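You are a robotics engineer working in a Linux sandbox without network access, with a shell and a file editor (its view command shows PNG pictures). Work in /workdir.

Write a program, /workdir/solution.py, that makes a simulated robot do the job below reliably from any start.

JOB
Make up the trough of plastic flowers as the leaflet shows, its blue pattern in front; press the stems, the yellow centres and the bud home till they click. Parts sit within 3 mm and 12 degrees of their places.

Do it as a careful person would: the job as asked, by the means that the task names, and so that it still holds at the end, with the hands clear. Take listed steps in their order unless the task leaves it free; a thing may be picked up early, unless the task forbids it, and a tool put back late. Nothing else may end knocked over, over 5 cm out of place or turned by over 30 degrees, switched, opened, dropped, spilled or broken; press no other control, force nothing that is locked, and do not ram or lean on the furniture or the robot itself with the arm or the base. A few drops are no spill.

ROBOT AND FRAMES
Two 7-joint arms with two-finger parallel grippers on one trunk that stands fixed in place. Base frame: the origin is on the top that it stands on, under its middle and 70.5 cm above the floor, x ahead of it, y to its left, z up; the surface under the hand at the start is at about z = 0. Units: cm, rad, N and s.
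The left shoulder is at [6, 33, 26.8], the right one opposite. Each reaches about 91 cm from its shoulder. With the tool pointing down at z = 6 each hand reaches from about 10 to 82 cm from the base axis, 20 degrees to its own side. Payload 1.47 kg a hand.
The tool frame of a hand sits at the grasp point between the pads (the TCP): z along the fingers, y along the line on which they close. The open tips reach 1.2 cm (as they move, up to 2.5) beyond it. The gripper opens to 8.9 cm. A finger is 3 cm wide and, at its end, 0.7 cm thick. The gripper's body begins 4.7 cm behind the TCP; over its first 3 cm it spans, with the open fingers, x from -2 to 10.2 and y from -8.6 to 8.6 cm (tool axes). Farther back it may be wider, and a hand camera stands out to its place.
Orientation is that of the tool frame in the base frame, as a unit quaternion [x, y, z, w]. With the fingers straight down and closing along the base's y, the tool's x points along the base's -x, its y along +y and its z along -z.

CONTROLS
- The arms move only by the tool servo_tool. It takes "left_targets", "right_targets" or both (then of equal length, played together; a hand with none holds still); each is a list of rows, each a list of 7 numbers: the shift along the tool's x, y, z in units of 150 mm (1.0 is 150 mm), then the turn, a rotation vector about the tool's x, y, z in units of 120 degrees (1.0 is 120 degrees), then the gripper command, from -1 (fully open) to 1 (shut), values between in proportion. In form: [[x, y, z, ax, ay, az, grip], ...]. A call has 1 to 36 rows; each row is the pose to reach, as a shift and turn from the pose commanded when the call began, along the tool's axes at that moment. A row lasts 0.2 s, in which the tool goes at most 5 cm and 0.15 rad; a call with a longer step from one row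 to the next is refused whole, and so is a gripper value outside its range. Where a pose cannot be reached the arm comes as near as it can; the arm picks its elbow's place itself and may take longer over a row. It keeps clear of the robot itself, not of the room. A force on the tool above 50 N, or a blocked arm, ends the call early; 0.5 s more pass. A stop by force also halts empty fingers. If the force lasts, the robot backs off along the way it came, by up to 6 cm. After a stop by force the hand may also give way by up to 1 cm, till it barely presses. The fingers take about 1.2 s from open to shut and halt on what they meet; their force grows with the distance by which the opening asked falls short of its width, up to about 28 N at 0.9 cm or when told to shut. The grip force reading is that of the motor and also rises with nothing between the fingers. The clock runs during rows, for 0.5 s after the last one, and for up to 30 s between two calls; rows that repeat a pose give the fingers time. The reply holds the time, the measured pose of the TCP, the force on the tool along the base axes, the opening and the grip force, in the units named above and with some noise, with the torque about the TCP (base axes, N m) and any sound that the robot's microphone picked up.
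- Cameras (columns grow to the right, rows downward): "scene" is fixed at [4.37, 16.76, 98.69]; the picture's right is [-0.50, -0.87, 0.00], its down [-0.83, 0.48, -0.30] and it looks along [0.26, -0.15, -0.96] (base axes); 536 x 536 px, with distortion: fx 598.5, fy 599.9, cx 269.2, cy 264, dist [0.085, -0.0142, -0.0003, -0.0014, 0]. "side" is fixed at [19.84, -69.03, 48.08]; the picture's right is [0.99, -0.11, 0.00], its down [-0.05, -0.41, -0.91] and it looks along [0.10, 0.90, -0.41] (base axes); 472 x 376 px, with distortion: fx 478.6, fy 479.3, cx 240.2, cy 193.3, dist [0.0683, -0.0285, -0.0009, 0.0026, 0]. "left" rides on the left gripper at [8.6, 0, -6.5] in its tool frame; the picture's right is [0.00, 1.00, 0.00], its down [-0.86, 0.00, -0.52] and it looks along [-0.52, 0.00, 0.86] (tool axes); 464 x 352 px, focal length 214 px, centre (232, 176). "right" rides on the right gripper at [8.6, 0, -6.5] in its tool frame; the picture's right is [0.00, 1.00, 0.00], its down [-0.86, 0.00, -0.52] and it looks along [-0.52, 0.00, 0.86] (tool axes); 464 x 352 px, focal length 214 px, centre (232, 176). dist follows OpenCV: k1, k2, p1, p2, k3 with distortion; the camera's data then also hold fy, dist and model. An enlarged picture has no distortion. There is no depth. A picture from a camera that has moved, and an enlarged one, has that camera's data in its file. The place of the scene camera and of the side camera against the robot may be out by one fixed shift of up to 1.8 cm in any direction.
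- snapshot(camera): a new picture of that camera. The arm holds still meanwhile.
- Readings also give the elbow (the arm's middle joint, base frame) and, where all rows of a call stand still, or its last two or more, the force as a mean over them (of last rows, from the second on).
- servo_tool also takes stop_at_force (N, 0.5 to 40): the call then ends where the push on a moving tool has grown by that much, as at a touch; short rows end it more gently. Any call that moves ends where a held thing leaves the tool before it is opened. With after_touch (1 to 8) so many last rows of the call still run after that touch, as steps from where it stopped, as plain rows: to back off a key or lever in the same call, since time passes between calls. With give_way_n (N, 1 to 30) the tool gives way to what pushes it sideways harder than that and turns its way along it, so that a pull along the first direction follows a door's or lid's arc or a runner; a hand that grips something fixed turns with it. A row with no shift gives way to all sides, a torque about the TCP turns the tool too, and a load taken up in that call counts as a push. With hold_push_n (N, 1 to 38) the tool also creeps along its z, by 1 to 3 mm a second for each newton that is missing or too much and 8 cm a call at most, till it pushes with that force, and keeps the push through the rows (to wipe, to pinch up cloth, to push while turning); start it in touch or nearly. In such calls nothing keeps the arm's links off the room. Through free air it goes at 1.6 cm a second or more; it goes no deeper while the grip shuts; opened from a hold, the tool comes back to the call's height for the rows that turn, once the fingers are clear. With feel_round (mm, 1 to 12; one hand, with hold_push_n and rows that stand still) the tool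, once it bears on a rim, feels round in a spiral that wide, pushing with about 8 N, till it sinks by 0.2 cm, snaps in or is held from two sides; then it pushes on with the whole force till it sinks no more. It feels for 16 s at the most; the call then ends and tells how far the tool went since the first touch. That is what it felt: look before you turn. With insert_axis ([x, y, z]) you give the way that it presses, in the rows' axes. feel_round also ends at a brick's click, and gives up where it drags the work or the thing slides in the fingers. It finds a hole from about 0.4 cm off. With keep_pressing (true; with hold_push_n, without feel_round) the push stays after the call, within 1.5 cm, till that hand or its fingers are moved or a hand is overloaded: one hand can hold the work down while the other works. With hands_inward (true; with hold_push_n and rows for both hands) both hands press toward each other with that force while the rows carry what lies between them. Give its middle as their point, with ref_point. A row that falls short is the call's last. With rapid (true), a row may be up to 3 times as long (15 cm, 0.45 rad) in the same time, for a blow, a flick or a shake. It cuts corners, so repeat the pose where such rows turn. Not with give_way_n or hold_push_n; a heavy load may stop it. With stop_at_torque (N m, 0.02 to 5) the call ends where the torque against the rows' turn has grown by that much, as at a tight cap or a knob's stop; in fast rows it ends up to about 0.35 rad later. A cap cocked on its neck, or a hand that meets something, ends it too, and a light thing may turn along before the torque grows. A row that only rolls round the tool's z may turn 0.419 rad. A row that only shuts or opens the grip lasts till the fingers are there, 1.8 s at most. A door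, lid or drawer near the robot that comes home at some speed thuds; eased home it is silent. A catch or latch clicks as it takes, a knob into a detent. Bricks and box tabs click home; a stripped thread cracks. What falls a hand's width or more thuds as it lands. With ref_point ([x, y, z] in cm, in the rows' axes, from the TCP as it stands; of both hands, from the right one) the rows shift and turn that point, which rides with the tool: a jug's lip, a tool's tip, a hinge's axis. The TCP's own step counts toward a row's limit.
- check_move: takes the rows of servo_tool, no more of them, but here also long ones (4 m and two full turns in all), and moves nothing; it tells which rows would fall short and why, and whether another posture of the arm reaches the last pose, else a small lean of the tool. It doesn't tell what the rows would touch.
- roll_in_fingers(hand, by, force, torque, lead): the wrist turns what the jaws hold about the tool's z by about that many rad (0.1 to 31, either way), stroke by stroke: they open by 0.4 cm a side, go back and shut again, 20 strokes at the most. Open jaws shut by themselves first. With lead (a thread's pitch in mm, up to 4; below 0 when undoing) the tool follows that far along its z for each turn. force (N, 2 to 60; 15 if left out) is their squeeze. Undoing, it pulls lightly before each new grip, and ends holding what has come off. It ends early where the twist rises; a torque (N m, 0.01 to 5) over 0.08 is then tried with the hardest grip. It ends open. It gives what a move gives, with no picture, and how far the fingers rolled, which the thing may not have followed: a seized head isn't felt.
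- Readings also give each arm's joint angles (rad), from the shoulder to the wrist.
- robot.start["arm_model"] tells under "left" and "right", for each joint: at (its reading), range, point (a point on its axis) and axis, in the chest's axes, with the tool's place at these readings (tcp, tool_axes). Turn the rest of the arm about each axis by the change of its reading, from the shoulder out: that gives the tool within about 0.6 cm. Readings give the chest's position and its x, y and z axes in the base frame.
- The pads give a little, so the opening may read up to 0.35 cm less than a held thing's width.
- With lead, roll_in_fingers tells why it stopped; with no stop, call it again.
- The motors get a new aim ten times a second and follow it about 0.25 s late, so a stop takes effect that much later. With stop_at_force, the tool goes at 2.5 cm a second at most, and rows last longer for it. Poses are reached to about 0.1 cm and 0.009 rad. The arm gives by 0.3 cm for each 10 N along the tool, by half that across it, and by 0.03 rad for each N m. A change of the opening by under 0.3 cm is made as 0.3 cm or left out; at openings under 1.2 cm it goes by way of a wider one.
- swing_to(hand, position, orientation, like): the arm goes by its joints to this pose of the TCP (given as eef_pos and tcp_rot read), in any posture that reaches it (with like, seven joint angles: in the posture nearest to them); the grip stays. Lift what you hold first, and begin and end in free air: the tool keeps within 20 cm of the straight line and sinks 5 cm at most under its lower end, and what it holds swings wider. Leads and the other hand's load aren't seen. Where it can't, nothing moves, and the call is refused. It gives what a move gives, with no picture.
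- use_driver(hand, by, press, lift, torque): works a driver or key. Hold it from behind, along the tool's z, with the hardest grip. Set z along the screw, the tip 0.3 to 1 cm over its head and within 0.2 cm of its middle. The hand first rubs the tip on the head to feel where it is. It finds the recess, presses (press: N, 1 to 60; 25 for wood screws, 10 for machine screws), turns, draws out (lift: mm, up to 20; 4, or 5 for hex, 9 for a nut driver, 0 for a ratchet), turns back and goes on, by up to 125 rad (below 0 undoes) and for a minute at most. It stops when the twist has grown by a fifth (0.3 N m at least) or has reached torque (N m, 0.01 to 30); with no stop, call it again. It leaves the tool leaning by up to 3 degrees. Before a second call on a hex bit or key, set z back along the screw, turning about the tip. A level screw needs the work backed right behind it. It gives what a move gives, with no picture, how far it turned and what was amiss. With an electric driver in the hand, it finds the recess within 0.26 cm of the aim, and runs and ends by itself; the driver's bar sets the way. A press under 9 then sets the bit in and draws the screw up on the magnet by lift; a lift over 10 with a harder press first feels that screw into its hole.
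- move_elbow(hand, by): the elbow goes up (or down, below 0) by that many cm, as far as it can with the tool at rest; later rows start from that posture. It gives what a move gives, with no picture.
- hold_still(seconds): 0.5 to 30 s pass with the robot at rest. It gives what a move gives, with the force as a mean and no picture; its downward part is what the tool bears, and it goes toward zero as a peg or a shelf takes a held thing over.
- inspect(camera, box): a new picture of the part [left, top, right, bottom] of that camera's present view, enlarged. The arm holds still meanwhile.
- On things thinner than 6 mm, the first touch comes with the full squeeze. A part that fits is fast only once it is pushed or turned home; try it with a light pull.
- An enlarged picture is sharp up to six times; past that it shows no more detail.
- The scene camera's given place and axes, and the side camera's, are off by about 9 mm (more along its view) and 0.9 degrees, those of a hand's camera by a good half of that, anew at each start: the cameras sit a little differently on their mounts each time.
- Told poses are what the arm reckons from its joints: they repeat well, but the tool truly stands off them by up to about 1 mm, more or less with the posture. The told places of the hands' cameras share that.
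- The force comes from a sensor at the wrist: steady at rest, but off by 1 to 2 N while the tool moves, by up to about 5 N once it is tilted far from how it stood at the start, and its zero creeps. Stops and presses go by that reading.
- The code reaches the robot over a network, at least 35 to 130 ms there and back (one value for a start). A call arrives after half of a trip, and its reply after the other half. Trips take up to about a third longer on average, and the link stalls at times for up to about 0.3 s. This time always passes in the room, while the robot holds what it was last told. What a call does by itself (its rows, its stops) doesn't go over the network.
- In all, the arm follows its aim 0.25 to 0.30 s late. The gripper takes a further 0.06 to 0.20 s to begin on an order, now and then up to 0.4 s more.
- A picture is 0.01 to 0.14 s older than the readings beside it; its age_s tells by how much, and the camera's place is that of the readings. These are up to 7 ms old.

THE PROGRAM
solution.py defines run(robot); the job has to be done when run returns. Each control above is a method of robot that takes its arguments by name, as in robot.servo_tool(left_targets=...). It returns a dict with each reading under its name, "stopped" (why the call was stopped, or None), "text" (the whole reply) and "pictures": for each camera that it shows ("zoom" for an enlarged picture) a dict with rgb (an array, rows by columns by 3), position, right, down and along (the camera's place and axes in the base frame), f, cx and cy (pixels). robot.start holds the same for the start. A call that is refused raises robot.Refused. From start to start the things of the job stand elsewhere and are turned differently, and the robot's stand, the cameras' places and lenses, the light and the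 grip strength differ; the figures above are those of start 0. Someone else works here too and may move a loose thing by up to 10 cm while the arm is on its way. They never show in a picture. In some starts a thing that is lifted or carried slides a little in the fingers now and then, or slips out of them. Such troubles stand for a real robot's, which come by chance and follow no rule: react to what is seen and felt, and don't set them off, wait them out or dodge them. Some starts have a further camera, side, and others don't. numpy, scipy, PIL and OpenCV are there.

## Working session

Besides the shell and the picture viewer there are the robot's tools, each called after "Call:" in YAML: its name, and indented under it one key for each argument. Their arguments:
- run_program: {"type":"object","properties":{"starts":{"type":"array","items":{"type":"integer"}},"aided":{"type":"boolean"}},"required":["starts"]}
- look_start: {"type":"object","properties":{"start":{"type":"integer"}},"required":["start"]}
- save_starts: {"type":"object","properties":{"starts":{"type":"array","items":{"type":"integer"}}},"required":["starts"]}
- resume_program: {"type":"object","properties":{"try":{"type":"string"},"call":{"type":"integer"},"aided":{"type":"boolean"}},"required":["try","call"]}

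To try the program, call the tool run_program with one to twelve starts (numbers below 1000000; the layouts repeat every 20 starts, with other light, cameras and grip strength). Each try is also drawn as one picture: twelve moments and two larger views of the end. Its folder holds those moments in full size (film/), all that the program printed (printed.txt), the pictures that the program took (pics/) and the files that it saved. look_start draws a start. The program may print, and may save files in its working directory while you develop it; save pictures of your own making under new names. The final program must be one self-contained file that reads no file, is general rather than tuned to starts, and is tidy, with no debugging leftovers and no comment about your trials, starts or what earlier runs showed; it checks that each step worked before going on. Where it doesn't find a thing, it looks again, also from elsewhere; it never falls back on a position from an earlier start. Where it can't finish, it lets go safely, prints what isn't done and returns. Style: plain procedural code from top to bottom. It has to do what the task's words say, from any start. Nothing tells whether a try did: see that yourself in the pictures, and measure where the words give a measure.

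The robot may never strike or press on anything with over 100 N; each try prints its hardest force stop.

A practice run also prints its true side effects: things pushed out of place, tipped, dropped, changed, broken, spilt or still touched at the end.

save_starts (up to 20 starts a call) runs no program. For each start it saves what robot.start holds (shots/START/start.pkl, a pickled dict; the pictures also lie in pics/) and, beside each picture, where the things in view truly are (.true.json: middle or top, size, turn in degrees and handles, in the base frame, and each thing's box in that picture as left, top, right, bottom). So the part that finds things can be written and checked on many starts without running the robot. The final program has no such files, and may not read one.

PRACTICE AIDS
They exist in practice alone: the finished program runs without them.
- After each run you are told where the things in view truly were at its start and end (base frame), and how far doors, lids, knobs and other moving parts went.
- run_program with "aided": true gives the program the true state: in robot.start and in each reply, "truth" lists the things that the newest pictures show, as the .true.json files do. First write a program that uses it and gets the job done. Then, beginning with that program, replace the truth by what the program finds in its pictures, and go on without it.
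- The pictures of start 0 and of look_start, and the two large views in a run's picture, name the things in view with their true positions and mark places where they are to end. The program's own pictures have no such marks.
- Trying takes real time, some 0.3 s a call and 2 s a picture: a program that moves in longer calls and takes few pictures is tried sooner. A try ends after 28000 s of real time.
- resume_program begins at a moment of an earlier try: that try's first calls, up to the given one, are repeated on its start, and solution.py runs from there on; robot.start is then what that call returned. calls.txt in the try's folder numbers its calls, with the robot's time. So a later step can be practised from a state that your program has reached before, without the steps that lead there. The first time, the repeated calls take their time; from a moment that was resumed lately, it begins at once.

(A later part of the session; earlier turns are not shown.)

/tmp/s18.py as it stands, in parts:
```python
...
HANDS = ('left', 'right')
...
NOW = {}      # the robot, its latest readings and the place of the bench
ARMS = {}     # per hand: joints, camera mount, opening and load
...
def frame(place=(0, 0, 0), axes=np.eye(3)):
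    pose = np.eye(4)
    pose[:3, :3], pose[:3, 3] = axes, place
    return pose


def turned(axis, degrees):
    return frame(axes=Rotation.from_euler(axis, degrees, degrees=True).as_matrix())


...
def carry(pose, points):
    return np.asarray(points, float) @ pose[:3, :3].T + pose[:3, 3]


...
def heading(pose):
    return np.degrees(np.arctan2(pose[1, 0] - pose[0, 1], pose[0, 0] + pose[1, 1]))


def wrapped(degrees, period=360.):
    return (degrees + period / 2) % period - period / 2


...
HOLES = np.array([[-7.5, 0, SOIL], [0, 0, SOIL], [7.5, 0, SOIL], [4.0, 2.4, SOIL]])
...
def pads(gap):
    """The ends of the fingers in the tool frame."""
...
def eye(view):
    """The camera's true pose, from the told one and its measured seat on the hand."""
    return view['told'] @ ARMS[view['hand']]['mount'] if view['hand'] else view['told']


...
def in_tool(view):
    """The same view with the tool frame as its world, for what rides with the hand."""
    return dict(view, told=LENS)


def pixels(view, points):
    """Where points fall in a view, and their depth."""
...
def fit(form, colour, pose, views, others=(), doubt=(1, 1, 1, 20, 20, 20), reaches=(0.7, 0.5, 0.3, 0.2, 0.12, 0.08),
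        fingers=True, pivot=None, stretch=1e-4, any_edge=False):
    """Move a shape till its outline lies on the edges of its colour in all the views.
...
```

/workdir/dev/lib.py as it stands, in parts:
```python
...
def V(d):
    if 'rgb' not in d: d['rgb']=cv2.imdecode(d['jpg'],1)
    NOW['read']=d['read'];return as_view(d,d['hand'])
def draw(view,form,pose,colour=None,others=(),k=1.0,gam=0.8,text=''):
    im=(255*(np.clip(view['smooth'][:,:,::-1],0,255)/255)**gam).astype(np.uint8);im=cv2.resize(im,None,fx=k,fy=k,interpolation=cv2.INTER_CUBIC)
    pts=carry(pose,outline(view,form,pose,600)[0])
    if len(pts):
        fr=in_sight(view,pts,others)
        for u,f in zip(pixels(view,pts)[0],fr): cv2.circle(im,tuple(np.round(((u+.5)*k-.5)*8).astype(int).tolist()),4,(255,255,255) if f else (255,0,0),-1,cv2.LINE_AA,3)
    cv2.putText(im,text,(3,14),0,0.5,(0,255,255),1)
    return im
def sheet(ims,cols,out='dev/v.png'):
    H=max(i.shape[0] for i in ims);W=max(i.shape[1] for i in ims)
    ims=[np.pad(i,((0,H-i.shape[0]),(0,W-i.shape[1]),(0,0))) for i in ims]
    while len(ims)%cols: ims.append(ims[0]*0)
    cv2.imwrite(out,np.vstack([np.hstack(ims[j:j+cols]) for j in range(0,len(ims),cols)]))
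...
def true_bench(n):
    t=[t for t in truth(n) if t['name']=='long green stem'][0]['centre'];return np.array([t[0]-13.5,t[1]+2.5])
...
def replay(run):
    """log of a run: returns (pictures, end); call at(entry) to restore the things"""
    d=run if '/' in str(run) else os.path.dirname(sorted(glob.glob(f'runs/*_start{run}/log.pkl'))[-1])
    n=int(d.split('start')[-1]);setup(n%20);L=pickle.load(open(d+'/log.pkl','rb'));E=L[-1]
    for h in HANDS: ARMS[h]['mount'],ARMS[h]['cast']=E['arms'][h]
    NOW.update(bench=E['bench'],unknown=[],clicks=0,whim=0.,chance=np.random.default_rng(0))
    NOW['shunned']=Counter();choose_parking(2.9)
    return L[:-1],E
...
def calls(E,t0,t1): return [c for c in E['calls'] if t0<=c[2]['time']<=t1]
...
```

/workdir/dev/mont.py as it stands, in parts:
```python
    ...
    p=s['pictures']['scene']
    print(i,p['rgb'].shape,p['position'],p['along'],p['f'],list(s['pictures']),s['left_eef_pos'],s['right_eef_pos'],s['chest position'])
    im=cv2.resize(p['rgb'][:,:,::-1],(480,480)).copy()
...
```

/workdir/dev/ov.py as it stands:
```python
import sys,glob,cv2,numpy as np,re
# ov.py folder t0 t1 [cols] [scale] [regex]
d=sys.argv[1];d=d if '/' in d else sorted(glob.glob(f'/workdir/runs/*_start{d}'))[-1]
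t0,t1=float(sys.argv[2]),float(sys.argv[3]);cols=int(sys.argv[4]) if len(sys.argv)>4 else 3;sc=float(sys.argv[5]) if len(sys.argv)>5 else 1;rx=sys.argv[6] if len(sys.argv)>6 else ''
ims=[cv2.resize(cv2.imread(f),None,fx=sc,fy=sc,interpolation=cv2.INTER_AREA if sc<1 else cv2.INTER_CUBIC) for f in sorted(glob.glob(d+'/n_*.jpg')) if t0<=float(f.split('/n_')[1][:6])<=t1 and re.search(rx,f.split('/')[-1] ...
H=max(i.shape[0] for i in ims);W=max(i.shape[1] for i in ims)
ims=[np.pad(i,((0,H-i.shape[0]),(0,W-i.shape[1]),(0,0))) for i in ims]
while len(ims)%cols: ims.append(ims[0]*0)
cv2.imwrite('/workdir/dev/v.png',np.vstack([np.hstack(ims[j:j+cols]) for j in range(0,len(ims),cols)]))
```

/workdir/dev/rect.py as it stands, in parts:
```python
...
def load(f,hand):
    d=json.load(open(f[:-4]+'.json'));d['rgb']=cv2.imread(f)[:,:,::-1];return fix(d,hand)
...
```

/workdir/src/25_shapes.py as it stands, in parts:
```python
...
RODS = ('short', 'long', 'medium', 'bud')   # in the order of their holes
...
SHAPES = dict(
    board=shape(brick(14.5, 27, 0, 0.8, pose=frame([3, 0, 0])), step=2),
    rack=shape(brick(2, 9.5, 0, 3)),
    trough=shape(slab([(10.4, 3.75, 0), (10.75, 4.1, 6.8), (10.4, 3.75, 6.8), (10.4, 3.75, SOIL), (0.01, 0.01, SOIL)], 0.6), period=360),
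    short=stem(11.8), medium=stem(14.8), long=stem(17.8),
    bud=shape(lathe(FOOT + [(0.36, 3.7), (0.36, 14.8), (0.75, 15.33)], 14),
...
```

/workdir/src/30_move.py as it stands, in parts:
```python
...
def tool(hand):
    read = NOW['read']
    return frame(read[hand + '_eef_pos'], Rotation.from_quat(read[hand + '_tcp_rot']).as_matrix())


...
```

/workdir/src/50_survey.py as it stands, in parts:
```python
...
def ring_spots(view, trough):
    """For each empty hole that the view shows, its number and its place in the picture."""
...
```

```bash
cd /workdir; export OMP_NUM_THREADS=1 OPENBLAS_NUM_THREADS=1; python dev/ov.py runs/034_start102 160 1900 3 1 '(0170|1292|1468|1560|1726).*examine'; grep -v "head pan" runs/034_start102/notes.txt | head -22 | cut -c1-160
```

```text
96 missing []
170 examine-calyx s0.75 [18.34 29.85  1.41] d [0.53 0.07 0.51] r [  14. -174.    3.] T177
172 TROUBLE there is no hold for the green calyx
260 trough [30.28 18.02  0.8 ] -87.0 30.568166732788086 [30.13 17.96  0.8 ]
260 gone calyx green 0.2348993288590604
260 found [('calyx', 'green', array([17.74, 29.83,  0.58]), 0)] []
336 examine-centre s1.00 [26.82 30.71  1.61] d [ 0.59 -0.11 -0.07] r [-5. -1. -1.] T91
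352 examine-centre s1.00 [26.82 30.75  1.6 ] d [-0.    0.03 -0.  ] r [ 1.  0. -0.] T90
363 GRIP centre yellow right c32 lean 0 yaw 98 w1.61 gap 1.59 F28.6 [ 0.1 -0.2  0.1] off [ 0.05 -0.03 -0.01] stage
368 grasp-centre s0.96 w0.96 [-2.47  0.    2.07] d [0.   0.   0.04] r [-0.  0.  1.] gap 1.59
389 down [22.8   0.75  0.79] lean 60 yaw 151 [-0.6 -0.6  0.6]
399 examine-centre s1.01 [23.18  0.59  1.78] d [ 0.38 -0.15 -0.01] r [-0. -0. 76.] T0
457 examine-centre s1.00 [23.27 10.85  1.62] d [-0.38  0.14 -0.12] r [34. 38. -2.] T92
466 GRIP centre yellow left c62 lean 2 yaw 136 w1.61 gap 1.56 F28.2 [-0.3  0.2  1.1] off [0.08 0.01 0.06] stage
469 grasp-centre s1.00 w1.00 [ 0.01 -0.01  2.34] d [ 0.   -0.   -0.01] r [ 0.  0. -0.] gap 1.56
493 down [30.41 -0.01  1.62] lean 0 yaw 0 [0.1 0.4 1. ]
502 examine-centre s1.00 [29.21 -0.17  1.64] d [-0.2  -0.15  0.02] r [-15.  -4.   1.] T94
529 examine-centre s1.00 [29.15 -0.09  1.62] d [-0.06  0.08 -0.02] r [-0.  5. -0.] T89
540 GRIP centre yellow left c30 lean -14 yaw 182 w1.61 gap 1.56 F28.3 [0.4 0.2 1. ] off [-0.03  0.02  0.02] stage
543 grasp-centre s1.00 w1.00 [-1.32  0.    2.57] d [0.02 0.   0.09] r [0. 0. 0.] gap 1.56
556 down [29.77 -0.22  0.79] lean 46 yaw 150 [0.1 0.8 1.2]
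565 examine-centre s1.00 [29.94 -0.41  1.78] d [ 0.17 -0.19 -0.01] r [  0.  -0. 132.] T0
```

View /workdir/dev/v.png

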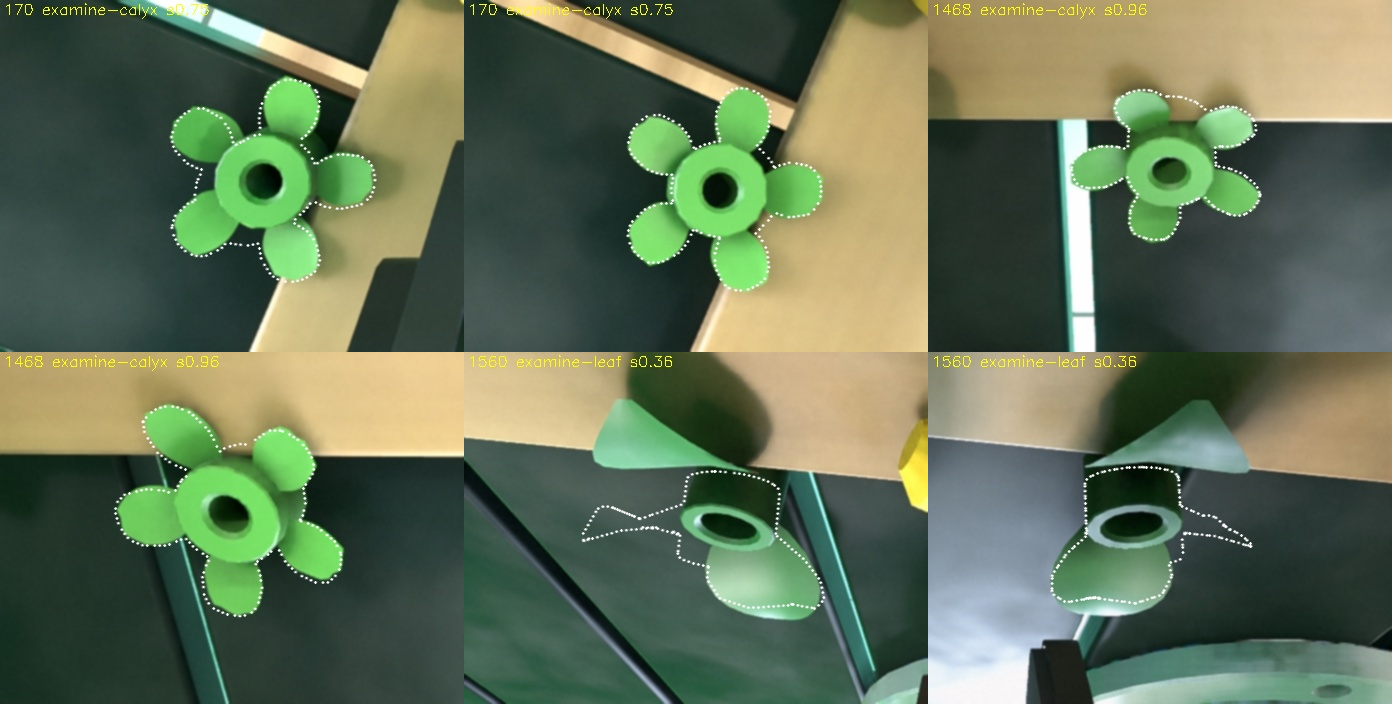

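```bash
cd /workdir; export OMP_NUM_THREADS=1 OPENBLAS_NUM_THREADS=1; cat > dev/s4.py <<'E'
exec(open('/workdir/dev/lib.py').read())
for d in sorted(glob.glob('runs/03[34]_start*')):
    n=int(d.split('start')[-1]);E=pickle.load(open(d+'/log.pkl','rb'))[-1]
    if not E['views']: continue
    tb=true_bench(n%20);T=E['views'][0]['things']
    tr=[t for t in T if t['kind']=='trough'][0]['pose'];rods=np.mean([t['pose'][:2,3] for t in T if t['kind'] in RODS],0)
    H=[v for v in E['views'] if v['tag'].startswith('holes')]
    print(n,'bench',(E['bench'][:2,3]-tb).round(2),round(heading(E['bench']),2),'trough',(tr[:2,3]-tb).round(2),'rods',(rods-tb-[13.5,0]).round(2),'holes',(H[0]['pose'][:2,3]-tb).round(2) if H else '', *[np.degrees(Rotation.from_matrix(E['arms'][h][0][:3,:3]).as_rotvec()).round(1) for h in HANDS])
c=SHAPES['leaf']['cloud'];
for r in np.arange(0.8,4.2,0.3): m=(abs(c[:,0])>=r)&(abs(c[:,0])<r+.3);print(round(r,1),c[m,2].min().round(2) if m.any() else '',c[m,2].max().round(2) if m.any() else '',end=' | ')
E
python dev/s4.py; grep -c . runs/033_start62/printed.txt; cat runs/033_start62/printed.txt | head; cat src/25_shapes.py
```

```text
72 bench [ 0.01 -0.12] -0.01 trough [ 0.03 -0.18] rods [ 0.01 -0.11] holes [-0.03  0.02] [-0.1  0.  -0.2] [-0.4 -0.1 -0.1]
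73 bench [-0.02  0.08] -0.01 trough [-0.01 -0.02] rods [-0.04 -0.02] holes [-0.03 -0.05] [ 0.2 -0.2 -0.4] [-0.5  0.2  0.5]
74 bench [ 0.02 -0.08] -0.06 trough [0.04 0.04] rods [ 0.07 -0.06] holes [0.04 0.05] [-0.1  0.   0.5] [-0.3 -0.4  0.3]
75 bench [0.04 0.12] 0.03 trough [-5.49  2.67] rods [-0.02  0.07] holes [-5.56  2.7 ] [-0.3 -1.  -0.7] [ 0.2  0.  -0.4]
76 bench [-0.06 -0.01] 0.01 trough [-0.01 -0.05] rods [-0.03 -0.01] holes [-0.02 -0.02] [-0.3  0.4 -0.3] [ 0.4 -0.   0. ]
77 bench [ 0.   -0.08] 0.01 trough [-0.05 -0.06] rods [-0.01 -0.1 ] holes [-0.06 -0.03] [-0.2 -0.4  0.5] [-0.4 -0.5 -0.2]
78 bench [-0.02  0.02] 0.07 trough [-0.11  0.08] rods [ 0.03 -0.01] holes [0.03 0.04] [0.2 0.2 0.6] [-0.4  0.6 -0.1]
84 bench [-0.1   0.08] 0.0 trough [-0.09  0.16] rods [-0.08  0.06] holes [ 0.   -0.01] [-0.1 -0.  -0.1] [ 0.2 -0.4  0.2]
87 bench [-0.07  0.06] -0.1 trough [-0.11 -0.04] rods [-0.08 -0.03] holes [-0.08 -0.01] [ 0.2 -0.2  0.2] [-0.2  0.1  0.2]
89 bench [0.01 0.  ] -0.01 trough [ 0.03 -0.17] rods [ 0.   -0.07] holes [ 0.01 -0.04] [ 0.8  0.6 -0.3] [-0.3  0.1 -0. ]
101 bench [0.13 0.06] 0.05 trough [0.04 0.01] rods [ 0.08 -0.03] holes [-0.02 -0.1 ] [ 0.2 -0.5 -0.3] [-0.4 -0.5  0.2]
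102 bench [-0.22  0.02] 0.36 trough [-0.37 -0.04] rods [-0.   -0.06] holes [ 0.11 -0.19] [0.3 0.  0.4] [-0.5 -0.1  0.2]
103 bench [0.13 0.04] -0.05 trough [0.11 0.  ] rods [0.08 0.  ] holes [-0.07 -0.01] [-0.1 -0.1  0. ] [ 0.  -0.1 -0.3]
104 bench [0.02 0.27] -0.0 trough [ 0.01 -0.04] rods [0.02 0.  ] holes [-0.01  0.01] [0.7 0.1 0.1] [-0.5  0.4 -0.2]
105 bench [ 0.02 -0.1 ] -0.01 trough [ 0.03 -0.05] rods [ 0.01 -0.08] holes [0.07 0.07] [0.6 0.1 0. ] [-0.5 -0.5  0.2]
106 bench [-0.11 -0.02] 0.02 trough [-0.08 -0.01] rods [-0.11 -0.03] holes [-0.04 -0.01] [ 0.1  0.2 -0.4] [ 0.  -0.3 -0.3]
107 bench [0.01 0.08] -0.01 trough [0.11 0.02] rods [0.01 0.05] holes [ 0.02 -0.07] [-0.2  0.1  0.1] [ 0.5 -0.3 -0. ]
108 bench [ 0.1  -0.07] 0.06 trough [ 0.09 -0.09] rods [ 0.07 -0.08] holes [ 0.09 -0.04] [-0.2  0.2  0.3] [-0.8 -0.4 -0.2]
109 bench [-0.12  0.13] 0.01 trough [-0.04  0.05] rods [-0.15  0.13] holes [0.01 0.1 ] [0.8 0.1 0.5] [ 0.1  0.7 -0.2]
110 bench [-0.07  0.1 ] -0.02 trough [-0.03  0.01] rods [-0.06  0.06] holes [-0.   -0.05] [0.1 0.2 0.2] [ 0.  -0.5 -0.2]
111 bench [-0.01  0.08] 0.02 trough [-0.01  0.17] rods [0.06 0.06] holes [ 0.01 -0.04] [ 0.1  0.  -0.1] [-0.5 -0.3  0.4]
0.8 0.61 0.86 | 1.1 0.89 1.04 | 1.4 1.04 1.28 | 1.7 1.18 1.43 | 2.0 1.39 1.58 | 2.3 1.45 1.67 | 2.6 1.54 1.72 | 2.9 1.62 1.74 | 3.2 1.57 1.64 | 3.5 1.54 1.54 | 3.8   | 4.1   | 
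FOOT = [(0.01, 0), (0.38, 0), (0.49, 0.15), (0.49, 3.7)]
COLLAR = 4.06
PIN = 3.65
SOIL = 6.2
ROUND = 15
RODS = ('short', 'long', 'medium', 'bud')   # in the order of their holes
HOLES = np.array([[-7.5, 0, SOIL], [0, 0, SOIL], [7.5, 0, SOIL], [4.0, 2.4, SOIL]])
BLOOMS = ('red', 'pink', 'orange')
# The lines of the leaflet, in its order: kind, colour and hole.
LEAFLET = ([(RODS[hole], 'green', hole) for hole in (0, 2, 1)]
           + [(kind, 'green', hole) for kind in ('leaf', 'calyx') for hole in (0, 2, 1)]
           + [(kind, BLOOMS[hole], hole) for kind in ('large', 'small') for hole in (0, 2, 1)]
           + [('centre', 'yellow', hole) for hole in (0, 2, 1)] + [('bud', 'green', 3)])
STACK = dict(calyx=0, large=1.16, small=1.76, centre=2.36)   # heights on the pin
FOOT_DEPTH = 2.5


def stem(length):
    shaft = [(0.7, 3.85), (0.7, COLLAR), (0.42, COLLAR), (0.42, length - PIN)]
    pin = [(0.26, length - PIN), (0.26, length - 0.12), (0.19, length), (0.01, length)]
    return shape(lathe(FOOT + shaft + pin, 14), period=ROUND)


def pads(gap):
    """The ends of the fingers in the tool frame."""
    pieces = []
    for side in (0, 180):
        pose = turned('z', side) @ frame([0.06 * (1 - side / 90), gap / 2, tip_reach(gap) - 2.03]) @ turned('x', -90)
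        pieces += brick(1.5, 1.95, 0, 0.2, 0.28, pose) + brick(1.5, 2.06, 0.2, 0.7, 0.18, pose) + brick(0.72, 1.3, 0.7, 1.39, 0.35, pose)
    return shape(pieces)


SHAPES = dict(
    board=shape(brick(14.5, 27, 0, 0.8, pose=frame([3, 0, 0])), step=2),
    rack=shape(brick(2, 9.5, 0, 3)),
    trough=shape(slab([(10.4, 3.75, 0), (10.75, 4.1, 6.8), (10.4, 3.75, 6.8), (10.4, 3.75, SOIL), (0.01, 0.01, SOIL)], 0.6), period=360),
    short=stem(11.8), medium=stem(14.8), long=stem(17.8),
    bud=shape(lathe(FOOT + [(0.36, 3.7), (0.36, 14.8), (0.75, 15.33)], 14),
              lathe([(0.75, 15.33), (0.8, 15.93), (0.98, 16.64), (0.81, 17.62), (0.19, 18.54), (0.01, 18.54)]), period=ROUND),
    leaf=shape(hub(0.79, 1.37) + petals(2, [
        [0.66, 0.52, 0.21, 0.02, -0.11], [1.21, 0.92, 0.94, -0.11, 0.12], [1.73, 1.18, 1.15, -0.03, 0.18],
        [2.35, 1.45, 1.09, 0.05, 0.2], [3.01, 1.62, 0.72, 0.09, 0.12], [3.61, 1.53, 0.12, 0.02, 0.03]]), period=180),
    calyx=shape(hub(0.8, 1.16) + petals(5, [
        [0.56, 0.66, 0.11, 0.04, 0.05], [0.92, 0.78, 0.41, -0.07, 0.09], [1.19, 0.88, 0.47, -0.04, 0.05],
        [1.5, 0.99, 0.42, -0.05, 0], [1.79, 1.02, 0.3, 0.08, 0.01]]), period=72),
    large=shape(hub(0.61, 0.6) + petals(6, [
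        [0.55, 0.22, 0.3, 0.08, 0], [1.61, 0.48, 0.84, 0.15, -0.04], [2.49, 0.73, 1.22, 0.39, -0.11],
        [2.67, 1.01, 1.39, 0.38, -0.06], [2.82, 1.63, 1.18, 0.2, -0.09], [2.94, 2.06, 0.84, 0.12, 0.03],
        [3.0, 2.27, 0.43, 0.06, 0.01]]), period=60),
    small=shape(hub(0.61, 0.6) + petals(5, [
        [0.55, 0.2, 0.33, 0.11, 0], [1.29, 0.35, 0.78, 0.24, -0.03], [1.72, 0.45, 1.05, 0.35, -0.04],
        [1.85, 0.83, 1.14, 0.35, -0.09], [1.98, 1.43, 0.92, 0.26, 0.1], [2.04, 1.78, 0.65, 0.11, -0.07],
        [2.06, 1.86, 0.28, 0.05, 0.01]]), period=72),
    centre=shape(lathe([(0.01, 0), (0.805, 0), (0.805, 1.57), (0.4, 1.99), (0.01, 1.99)]), period=ROUND))
grep: runs/033_start62/printed.txt: No such file or directory
cat: runs/033_start62/printed.txt: No such file or directory
```

```bash
cd /workdir; export OMP_NUM_THREADS=1 OPENBLAS_NUM_THREADS=1; cat > dev/s5.py <<'E'
exec(open('/workdir/dev/lib.py').read())
n=sys.argv[1]
L,E=replay(f'runs/034_start{n}');ims=[]
for hand,k in(('right',0),('left',13)):
    vs=[V(d) for d in L[k:k+13]];ring=vs[2::3];fing=vs[3::3]
    m=ARMS[hand]['mount'];print(hand,'mount',m[:3,3],np.degrees(Rotation.from_matrix(m[:3,:3]).as_rotvec()))
    T=frame([*true_bench(int(n)%20),0.8])@turned('z',-90)
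    for v in ring:
        s=ring_spots(v,T);print([(k,((pixels(v,carry(T,HOLES[k]))[0]-p)/v['f']*32).round(2)) for k,p in s])
    b=dict(in_tool(fing[0]), smooth=np.max([view['smooth'] for view in fing], axis=0), maps={})
    pose,sh=fit(pads(b['gap']),'dark',np.eye(4),[b],doubt=(2,2,2,.01,.01,.01),reaches=(.3,.2,.1,.06),fingers=False);print('fingers',pose[:3,3],sh)
    ims+=[draw(b,pads(b['gap']),np.eye(4),k=1.4,gam=.5),draw(ring[0],SHAPES['trough'],T,k=1.4)]
sheet(ims,2)
E
python dev/s5.py 102
```

```text
right mount [-0.051 -0.33   0.388] [-0.516 -0.116  0.239]
[(0, array([-0.03, -0.27])), (1, array([-0.04, -0.25])), (2, array([-0.05, -0.23])), (3, array([-0.03, -0.24]))]
[(0, array([-0.  , -0.29])), (1, array([-0.02, -0.26])), (2, array([-0.05, -0.23])), (3, array([-0.02, -0.23]))]
[(0, array([ 0.02, -0.4 ])), (1, array([-0.05, -0.35])), (2, array([-0.11, -0.31])), (3, array([-0.07, -0.28]))]
[(0, array([-0.07, -0.43])), (1, array([-0.13, -0.38])), (2, array([-0.21, -0.31])), (3, array([-0.15, -0.31]))]
fingers [-0.021  0.047 -0.019] 1.0
left mount [-0.216 -0.049 -0.094] [0.254 0.04  0.384]
[(0, array([-0.08,  0.29])), (1, array([-0.08,  0.28])), (2, array([-0.07,  0.25])), (3, array([-0.09,  0.27]))]
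[(0, array([-0.06,  0.31])), (1, array([-0.06,  0.3 ])), (2, array([-0.03,  0.28])), (3, array([-0.09,  0.28]))]
[(0, array([-0.14,  0.36])), (1, array([-0.08,  0.38])), (3, array([-0.07,  0.32]))]
[(0, array([-0.26,  0.34])), (1, array([-0.2 ,  0.35])), (2, array([-0.15,  0.33])), (3, array([-0.17,  0.3 ]))]
fingers [-0.     0.002  0.   ] 0.99
```

View /workdir/dev/v.png

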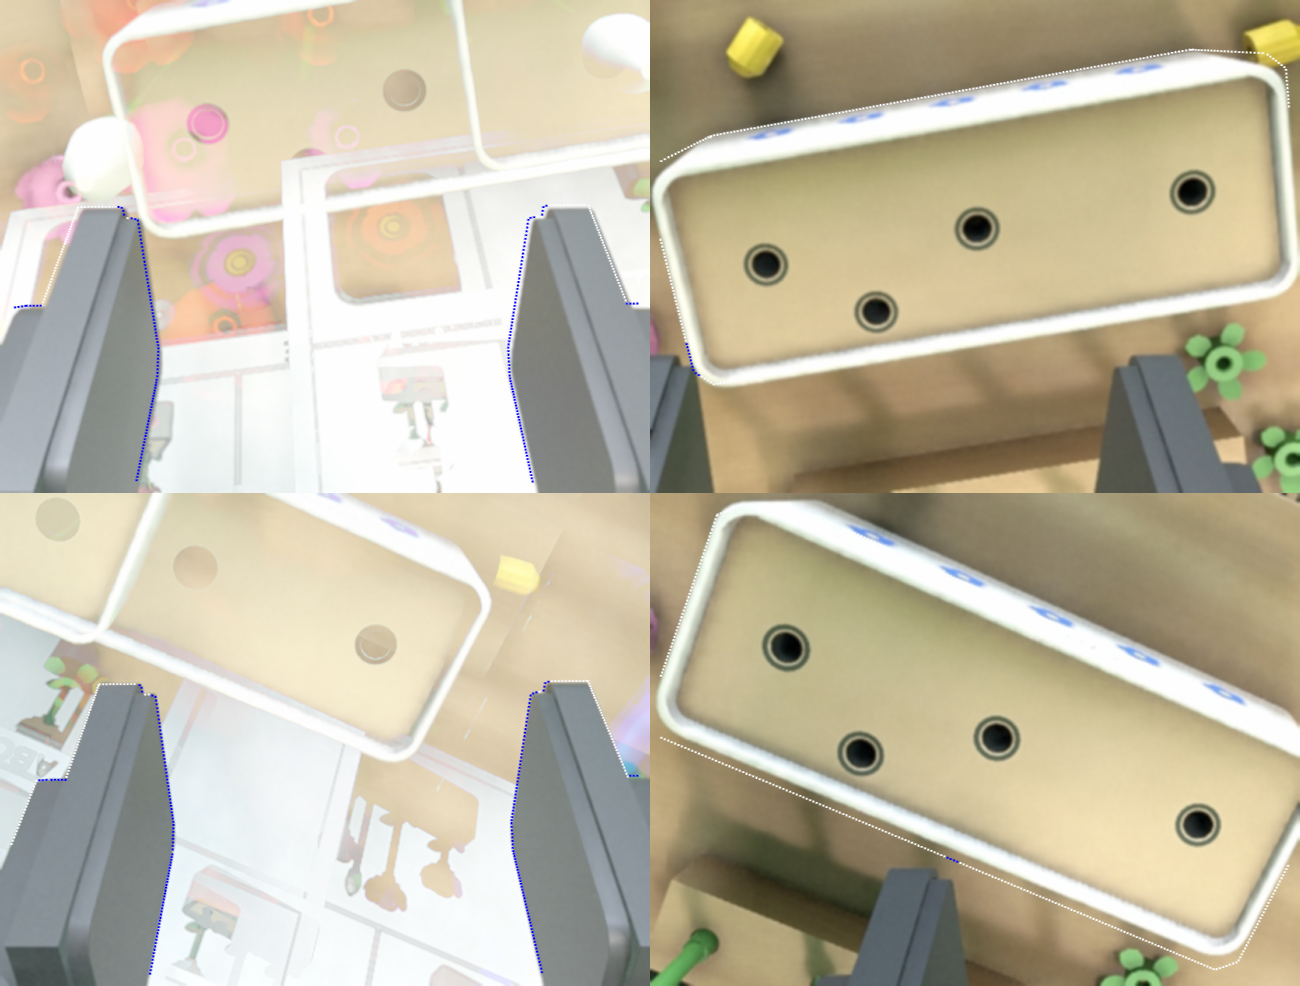

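```bash
cd /workdir; for n in 109 110; do echo == $n; grep -v "head pan" runs/034_start$n/notes.txt | grep -B14 -A22 -m1 "calyx is not in" | cut -c1-190; grep "found\|gone" runs/034_start$n/notes.txt | tail -8 | cut -c1-200; done
```

```text
== 109
846 grasp-calyx s0.99 w0.99 [ 0.05 -0.01  2.62] d [-0. -0.  0.] r [0. 0. 0.] gap 3.04
856 thread (0, 0) left 0.09 entry 3.65 lean 0 yaw 216 off [0.03 0.01] [ 0.3 -0.8  1.4]
866 examine-calyx s0.98 [30.4  15.53 13.34] d [-0.03 -0.    0.11] r [ 1. -2.  1.] T2
866 SEAT calyx 0 [-0.01 -0.02  0.11] T2 spin 1 False
901 examine-calyx s0.95 [17.96  5.5   0.93] d [-0.01 -0.11 -0.  ] r [ 0.  0. -0.] T35
916 GRIP calyx green right c15 lean 27 yaw 211 w3.06 gap 3.07 F15.8 [ 0.6 -0.3 -0.5] off [-0.01 -0.    0.03] seat
921 grasp-calyx s0.95 w0.95 [-2.07 -0.05  2.44] d [ 0.05  0.21 -0.1 ] r [-1.  0.  2.] gap 3.07
936 pin-medium s1.00 [30.44  0.6  19.42] d [0.01 0.04 0.12] r [ 0. -0. -0.] 
937 grasp-calyx s0.98 w0.98 [-2.22 -0.02  2.59] d [-0.15  0.03  0.15] r [-1. -0. -1.] gap 3.07
946 thread (0, 0) left 0.02 entry 3.65 lean 60 yaw 146 off [-0.03  0.  ] [ 0.7 -0.5  0.6]
956 examine-calyx s0.99 [30.45  0.66 16.44] d [0.01 0.06 0.21] r [-0.  0. -2.] T0
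956 SEAT calyx 2 [-0.06  0.01  0.21] T0 spin -2 False
993 examine-calyx s0.88 [39.62  2.06  1.37] d [ 0.12 -0.07 -0.02] r [-0.  0. -0.] T0
1021 GRIP calyx green right c36 lean 0 yaw 355 w2.46 gap 1.19 F0.0 [ 0.2 -0.2 -0.5] off [-0.02  0.03  0.04] stage
1028 TROUBLE the green calyx is not in the fingers
1094 trough [30.38  8.13  0.8 ] -90.00000000000001 24.576305389404297 [30.57  8.07  0.8 ]
1094 found [('calyx', 'green', array([40.3 ,  2.23,  1.39]), 0)] []
1113 examine-leaf s0.97 [30.46  8.07  9.33] d [ 0.05 -0.02 -0.1 ] r [-0.  0. -9.] T0
1113 SEAT leaf 1 [ 0.05  0.   -0.1 ] T0 spin -9 False
1129 examine-calyx s0.97 [30.44 15.51 13.28] d [ 0.01 -0.02  0.05] r [ 1. -2.  1.] T2
1129 SEAT calyx 0 [0.02 0.03 0.05] T2 spin 1 False
1143 examine-calyx s0.99 [30.47  0.58 16.3 ] d [ 0.03 -0.02  0.07] r [-1.  0. -2.] T1
1143 SEAT calyx 2 [0.03 0.03 0.07] T1 spin -2 False
1203 examine-calyx s0.94 [40.38  2.25  1.37] d [ 0.08  0.02 -0.02] r [ 0. -0.  0.] T0
1204 TROUBLE no green calyx is in sight and within reach
1279 trough [30.38  8.13  0.8 ] -90.00000000000001 24.290630340576172 [30.57  8.07  0.8 ]
1279 found [] []
1279 TROUBLE no green calyx is in sight and within reach
1384 trough [30.38  8.13  0.8 ] -90.00000000000001 24.84650421142578 [30.57  8.07  0.8 ]
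1384 found [] []
1384 TROUBLE no green calyx is in sight and within reach
1485 trough [30.38  8.13  0.8 ] -90.00000000000001 25.406810760498047 [30.57  8.07  0.8 ]
1485 found [] []
1485 TROUBLE no green calyx is in sight and within reach
1594 trough [30.38  8.13  0.8 ] -90.00000000000001 23.06658172607422 [30.57  8.07  0.8 ]
1594 found [] []
1594 TROUBLE no green calyx is in sight and within reach
1094 found [('calyx', 'green', array([40.3 ,  2.23,  1.39]), 0)] []
1279 found [] []
1384 found [] []
1485 found [] []
1594 found [] []
1703 found [] []
1815 found [] []
== 110
1482 grasp-calyx s0.99 w0.99 [ 0.31 -0.01  2.87] d [-0.    0.   -0.01] r [0. 0. 0.] gap 2.88
1491 thread (0, 0) left 0.08 entry 3.65 lean -15 yaw 290 off [0.04 0.  ] [ 0.2  0.3 -0.4]
1502 examine-calyx s0.98 [30.55  5.59 16.26] d [ 0.05 -0.01  0.03] r [ 0.  1. -1.] T1
1502 SEAT calyx 2 [0.01 0.04 0.03] T1 spin -1 False
1517 examine-calyx s0.87 [39.96 10.16  1.36] d [ 0.11 -0.02 -0.01] r [-0.  0.  0.] T0
1533 GRIP calyx green right c26 lean 8 yaw 0 w3.35 gap 3.04 F18.1 [ 0.6  0.7 -0.2] off [-0.   -0.02  0.02] stage
1536 grasp-calyx s1.00 w1.00 [-0.12 -0.01  3.03] d [ 0.01  0.12 -0.1 ] r [-0.  0.  1.] gap 3.04
1548 down [43.45 29.11  0.77] lean 8 yaw 37 [ 0.4  0.6 -0.6]
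1565 examine-calyx s1.03 [43.43 29.07  1.36] d [-0.02 -0.04  0.01] r [ 0. -0. -0.] T0
1572 GRIP calyx green right c5 lean 15 yaw 108 w3.35 gap 3.04 F17.9 [0.7 0.4 1.7] off [-0.    0.03  0.09] seat
1575 grasp-calyx s0.99 w0.99 [-0.3  -0.01  2.89] d [ 0.01  0.1  -0.02] r [ 0.  0. -1.] gap 3.04
1591 TEXT stopped in row 5 (right hand): the held thing left the tool; the commanded pose is now the measured one ['stopped in row 5 (right hand): the held thing left the tool; the commanded
1591 ['heard: thud']
1598 examine-calyx s0.33 [30.55 13.1  20.19] d [0.01 0.07 0.96] r [ 0.  2. 53.] T2
1598 TROUBLE the green calyx is not in its place
1680 trough [30.43 13.1   0.8 ] -90.00000000000001 25.655061721801758 [30.51 12.95  0.8 ]
1680 found [('calyx', 'green', array([24.77, 13.82,  1.36]), 179)] []
1701 examine-leaf s0.97 [30.5  12.96  9.28] d [-0.05 -0.07 -0.15] r [ 0. -0. -6.] T0
1701 SEAT leaf 1 [-0.   -0.08 -0.15] T0 spin -6 False
1717 examine-calyx s0.98 [30.49 20.52 13.21] d [-0.02 -0.05 -0.02] r [ 3. -0.  0.] T3
1717 SEAT calyx 0 [ 0.02 -0.02 -0.02] T3 spin 0 False
1733 examine-calyx s0.98 [30.55  5.48 16.22] d [ 0.05 -0.12 -0.01] r [ 0.  1. -1.] T1
1733 SEAT calyx 2 [ 0.12  0.04 -0.01] T1 spin -1 False
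1760 examine-calyx s0.98 [24.84 13.74  1.35] d [ 0.06 -0.08 -0.01] r [ 1. -0. -0.] T180
1761 TROUBLE no green calyx is in sight and within reach
1870 trough [30.43 13.1   0.8 ] -90.00000000000001 24.633831024169922 [30.51 12.95  0.8 ]
1870 found [] []
1870 TROUBLE no green calyx is in sight and within reach
1982 trough [30.43 13.1   0.8 ] -90.00000000000001 25.563472747802734 [30.51 12.95  0.8 ]
1982 found [] []
1982 TROUBLE no green calyx is in sight and within reach
2106 trough [30.43 13.1   0.8 ] -90.00000000000001 25.020217895507812 [30.51 12.95  0.8 ]
2106 found [] []
2106 TROUBLE no green calyx is in sight and within reach
2227 trough [30.43 13.1   0.8 ] -90.00000000000001 24.166969299316406 [30.51 12.95  0.8 ]
2227 found [] []
2227 TROUBLE no green calyx is in sight and within reach
1118 found [] []
1680 found [('calyx', 'green', array([24.77, 13.82,  1.36]), 179)] []
1870 found [] []
1982 found [] []
2106 found [] []
2227 found [] []
2349 found [] []
2469 found [] []
```

```bash
cd /workdir; grep -v "head pan" runs/034_start107/notes.txt | grep -B7 -A3 "SEAT small" | cut -c1-190 | head -90
```

```text
1540 examine-small s0.91 [23.85 -1.16  1.7 ] d [ 0.07  0.04 -0.  ] r [-0. -1. -2.] T1
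1552 GRIP small red right c10 lean 0 yaw 258 w4.00 gap 3.95 F12.2 [-0.3  0.   0.3] off [0.02 0.02 0.02] seat
1557 grasp-small s0.88 w0.88 [0.01 0.03 3.58] d [-0.   -0.02  0.02] r [ 0. -0.  2.] gap 3.95
1578 pin-short s1.00 [30.5  20.48 16.24] d [-0.01 -0.02 -0.06] r [-0.  0. -0.] 
1580 grasp-small s0.94 w0.88 [0.01 0.02 3.52] d [ 0.   -0.01 -0.05] r [-0.  0. -2.] gap 3.95
1585 thread (0, 0) left -0.01 entry 0.49 lean 0 yaw 108 off [-0.03  0.02] [-0.8  0.4 -0.1]
1595 examine-small s0.94 [30.54 20.5  15.35] d [0.05 0.02 0.01] r [ -1.   0. -11.] T1
1595 SEAT small 0 [-0.01  0.04  0.01] T1 spin -11 False
1632 examine-small s0.90 [44.51 -2.27  1.7 ] d [ 0.04 -0.1  -0.01] r [-0. -0. -2.] T0
1642 GRIP small orange right c7 lean 0 yaw 291 w3.98 gap 3.95 F12.9 [-0.7 -0.1  0.2] off [ 0.01 -0.05  0.01] seat
1647 grasp-small s0.93 w0.93 [-0.05  0.01  3.56] d [-0.    0.06  0.01] r [ 0. -0.  1.] gap 3.95
1663 pin-medium s0.92 [30.51  5.46 19.21] d [ 0.05 -0.01 -0.09] r [ 0. -0.  0.] 
1664 grasp-small s0.92 w0.92 [-0.05  0.04  3.54] d [ 0.    0.03 -0.02] r [0. 0. 1.] gap 3.95
1670 thread (0, 0) left 0.00 entry 0.49 lean 0 yaw 2 off [-0.    0.06] [-0.6 -0.1 -0.1]
1680 examine-small s0.91 [30.57  5.47 18.34] d [ 0.06  0.01 -0.  ] r [ 3.  2. 14.] T4
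1680 SEAT small 2 [-0.05  0.02  0.  ] T4 spin 14 False
1711 examine-small s0.76 [35.49 -2.24  1.71] d [ 0.   -0.07 -0.  ] r [-0. -0. -2.] T0
1726 GRIP small pink right c7 lean -15 yaw 326 w4.00 gap 3.95 F11.1 [-0.5 -0.1  0.3] off [ 0.04 -0.    0.09] seat
1728 grasp-small s0.88 w0.88 [ 0.93 -0.    3.4 ] d [ 0.01 -0.04  0.04] r [-0. -0.  0.] gap 3.95
1749 pin-long s0.99 [30.52 12.95 22.24] d [ 0.02 -0.03 -0.06] r [0. 0. 0.] 
1750 grasp-small s0.87 w0.88 [ 0.93 -0.01  3.38] d [ 0.   -0.01 -0.02] r [3. 0. 8.] gap 3.92
1756 thread (0, 0) left 0.10 entry 0.49 lean -15 yaw 117 off [0.03 0.04] [ 0.7 -0.3 -0.2]
1764 examine-small s0.93 [30.54 12.96 21.31] d [ 0.02  0.01 -0.03] r [ 0.  0. -0.] T0
1764 SEAT small 1 [-0.01  0.02 -0.03] T0 spin -0 False
1796 examine-centre s1.04 [37.78 -6.33  1.78] d [ 0.   -0.05  0.  ] r [-0.  0. 60.] T0
1805 GRIP centre yellow right c4 lean 0 yaw 83 w1.61 gap 1.61 F28.3 [-0.8  0.2  0.2] off [-0.   -0.05 -0.01] seat
1808 grasp-centre s1.00 w1.00 [ 0.05 -0.02  3.45] d [ 0.   -0.01  0.  ] r [0. 0. 0.] gap 1.61
1810 TROUBLE the yellow centre is not in the fingers
1878 trough [30.51 13.08  0.8 ] -90.00000000000001 22.195213317871094 [30.52 12.93  0.8 ]
1878 gone leaf green 0.0
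1878 found [('centre', 'yellow', array([31.99, -3.54,  1.6 ]), 91)] []
1895 examine-small s0.94 [30.54 20.53 15.3 ] d [-0.01  0.02 -0.05] r [1. 1. 0.] T1
1895 SEAT small 0 [-0.05  0.02 -0.04] T1 spin -11 False
1916 examine-small s0.96 [30.63  5.5  18.32] d [ 0.06  0.03 -0.02] r [-1. -1.  1.] T2
1916 SEAT small 2 [-0.06  0.09 -0.02] T2 spin 15 False
1933 examine-small s0.94 [30.55 13.01 21.29] d [ 0.03  0.06 -0.05] r [ 1. -1.  0.] T1
1933 SEAT small 1 [-0.06  0.05 -0.05] T1 spin 0 False
1959 examine-centre s1.04 [23.43 -5.06  1.78] d [ 0.06 -0.   -0.01] r [ 0. -0. -4.] T1
1967 GRIP centre yellow left c5 lean 0 yaw 284 w1.61 gap 1.61 F28.0 [-0.1 -0.1  0.6] off [0.07 0.01 0.05] seat
1970 grasp-centre s0.99 w0.99 [-0.04  0.    3.49] d [ 0.    0.   -0.01] r [-0.  0.  3.] gap 1.61
```

```bash
cd /workdir; export OMP_NUM_THREADS=1 OPENBLAS_NUM_THREADS=1; cat > dev/s6.py <<'E'
exec(open('/workdir/dev/lib.py').read())
L,E=replay('runs/034_start107')
for v in E['views']:
    if 'small' in v['tag'] and v['time']<1800:
        d=L[v['n']-1];NOW['read']=d['read'];h=d['hand']
        P=tool(h)@v['pose'] if v['tag'].startswith('grasp') else v['pose']
        t=[x for x in d['truth'] if 'small' in x['name']];m=carry(P,SHAPES['small']['middle'])
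        if t:
            x=min(t,key=lambda x:np.linalg.norm(np.array(x['centre'])-m));print(round(v['time']),v['tag'],x['name'],x['centre'],x['yaw'],x['tilt'],'mine',m.round(2),round(heading(P)),'err',round(wrapped(heading(P)-x['yaw'],72)),'tool yaw',round(heading(tool(h)@turned('x',180))))
for c in calls(E,1580,1592): print(c[0],round(c[2]['time'],1),c[2]['right_eef_pos'],c[2]['right_finger_gap'],c[2]['right_grasp_force'],c[2]['right_contact_force'])
E
python dev/s6.py; python dev/ov.py runs/034_start107 1550 1760 3 1 'grasp-small'; grep -h "SEAT small" runs/03[034]_*/notes.txt | awk '{print $(NF-1)}' | sort -n | uniq -c | tr '\n' ' '
```

```text
1540 examine-small s0.91 small red petal cup [23.8, -1.1, 1.8] -86.0 0 mine [23.85 -1.16  1.7 ] 60 err 2 tool yaw -100
1557 grasp-small s0.88 w0.88 small red petal cup [23.9, -1.1, 9.7] -86.0 0 mine [23.85 -1.21  9.64] 59 err 1 tool yaw -101
1580 grasp-small s0.94 w0.88 small red petal cup [30.5, 20.4, 19.9] 125.0 1 mine [30.54 20.42 19.87] -88 err 3 tool yaw 109
1595 examine-small s0.94 small red petal cup [30.5, 20.5, 15.5] 113.0 0 mine [30.54 20.5  15.35] -101 err 2 tool yaw 107
1632 examine-small s0.90 small orange petal cup [44.5, -2.2, 1.8] -90.0 0 mine [44.51 -2.27  1.7 ] 57 err 3 tool yaw -67
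1647 grasp-small s0.93 w0.93 small orange petal cup [44.4, -2.2, 9.8] -90.0 0 mine [44.42 -2.26  9.68] 56 err 2 tool yaw -69
1664 grasp-small s0.92 w0.92 small orange petal cup [30.5, 5.5, 22.8] -20.0 0 mine [30.56  5.48 22.75] 125 err 1 tool yaw 1
1680 examine-small s0.91 small orange petal cup [30.6, 5.5, 18.5] -6.0 2 mine [30.57  5.47 18.34] -76 err 2 tool yaw 2
1711 examine-small s0.76 small pink petal cup [35.5, -2.2, 1.8] -90.0 0 mine [35.49 -2.24  1.71] 56 err 2 tool yaw -32
1728 grasp-small s0.88 w0.88 small pink petal cup [35.5, -2.2, 4.6] -90.0 1 mine [35.5 -2.2  4.5] 56 err 2 tool yaw -34
1750 grasp-small s0.87 w0.88 small pink petal cup [30.3, 13.1, 25.8] 44.0 3 mine [30.44 13.03 25.66] -171 err 1 tool yaw 108
1764 examine-small s0.93 small pink petal cup [30.5, 13.0, 21.5] 52.0 0 mine [30.54 12.96 21.31] -90 err 2 tool yaw 116
servo_tool 1580.4 [30.5, 20.46, 22.45] 3.95 11.9 [-0.5, 0.3, -0.4]
servo_tool 1582.4 [30.56, 20.49, 20.34] 3.95 12.2 [-0.3, 0.2, -0.1]
servo_tool 1585.2 [30.48, 20.48, 19.32] 3.88 10.2 [-0.8, 0.4, -0.1]
servo_tool 1586.4 [30.48, 20.48, 19.31] 5.21 0.1 [-0.4, 0.0, -0.2]
servo_tool 1588.2 [30.5, 20.37, 20.18] 5.21 0.0 [-1.0, 0.1, -0.1]
servo_tool 1590.3 [40.32, 19.26, 20.23] 5.21 0.0 [-0.6, 0.2, -0.2]
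hold_still 1591.4 [40.27, 19.26, 20.21] 5.21 0.0 [-0.6, 0.2, -0.3]
      2 -11       2 -4       5 -2       5 -1      12 -0      21 0      29 1      13 2       2 3       1 5       1 14       1 15 
```

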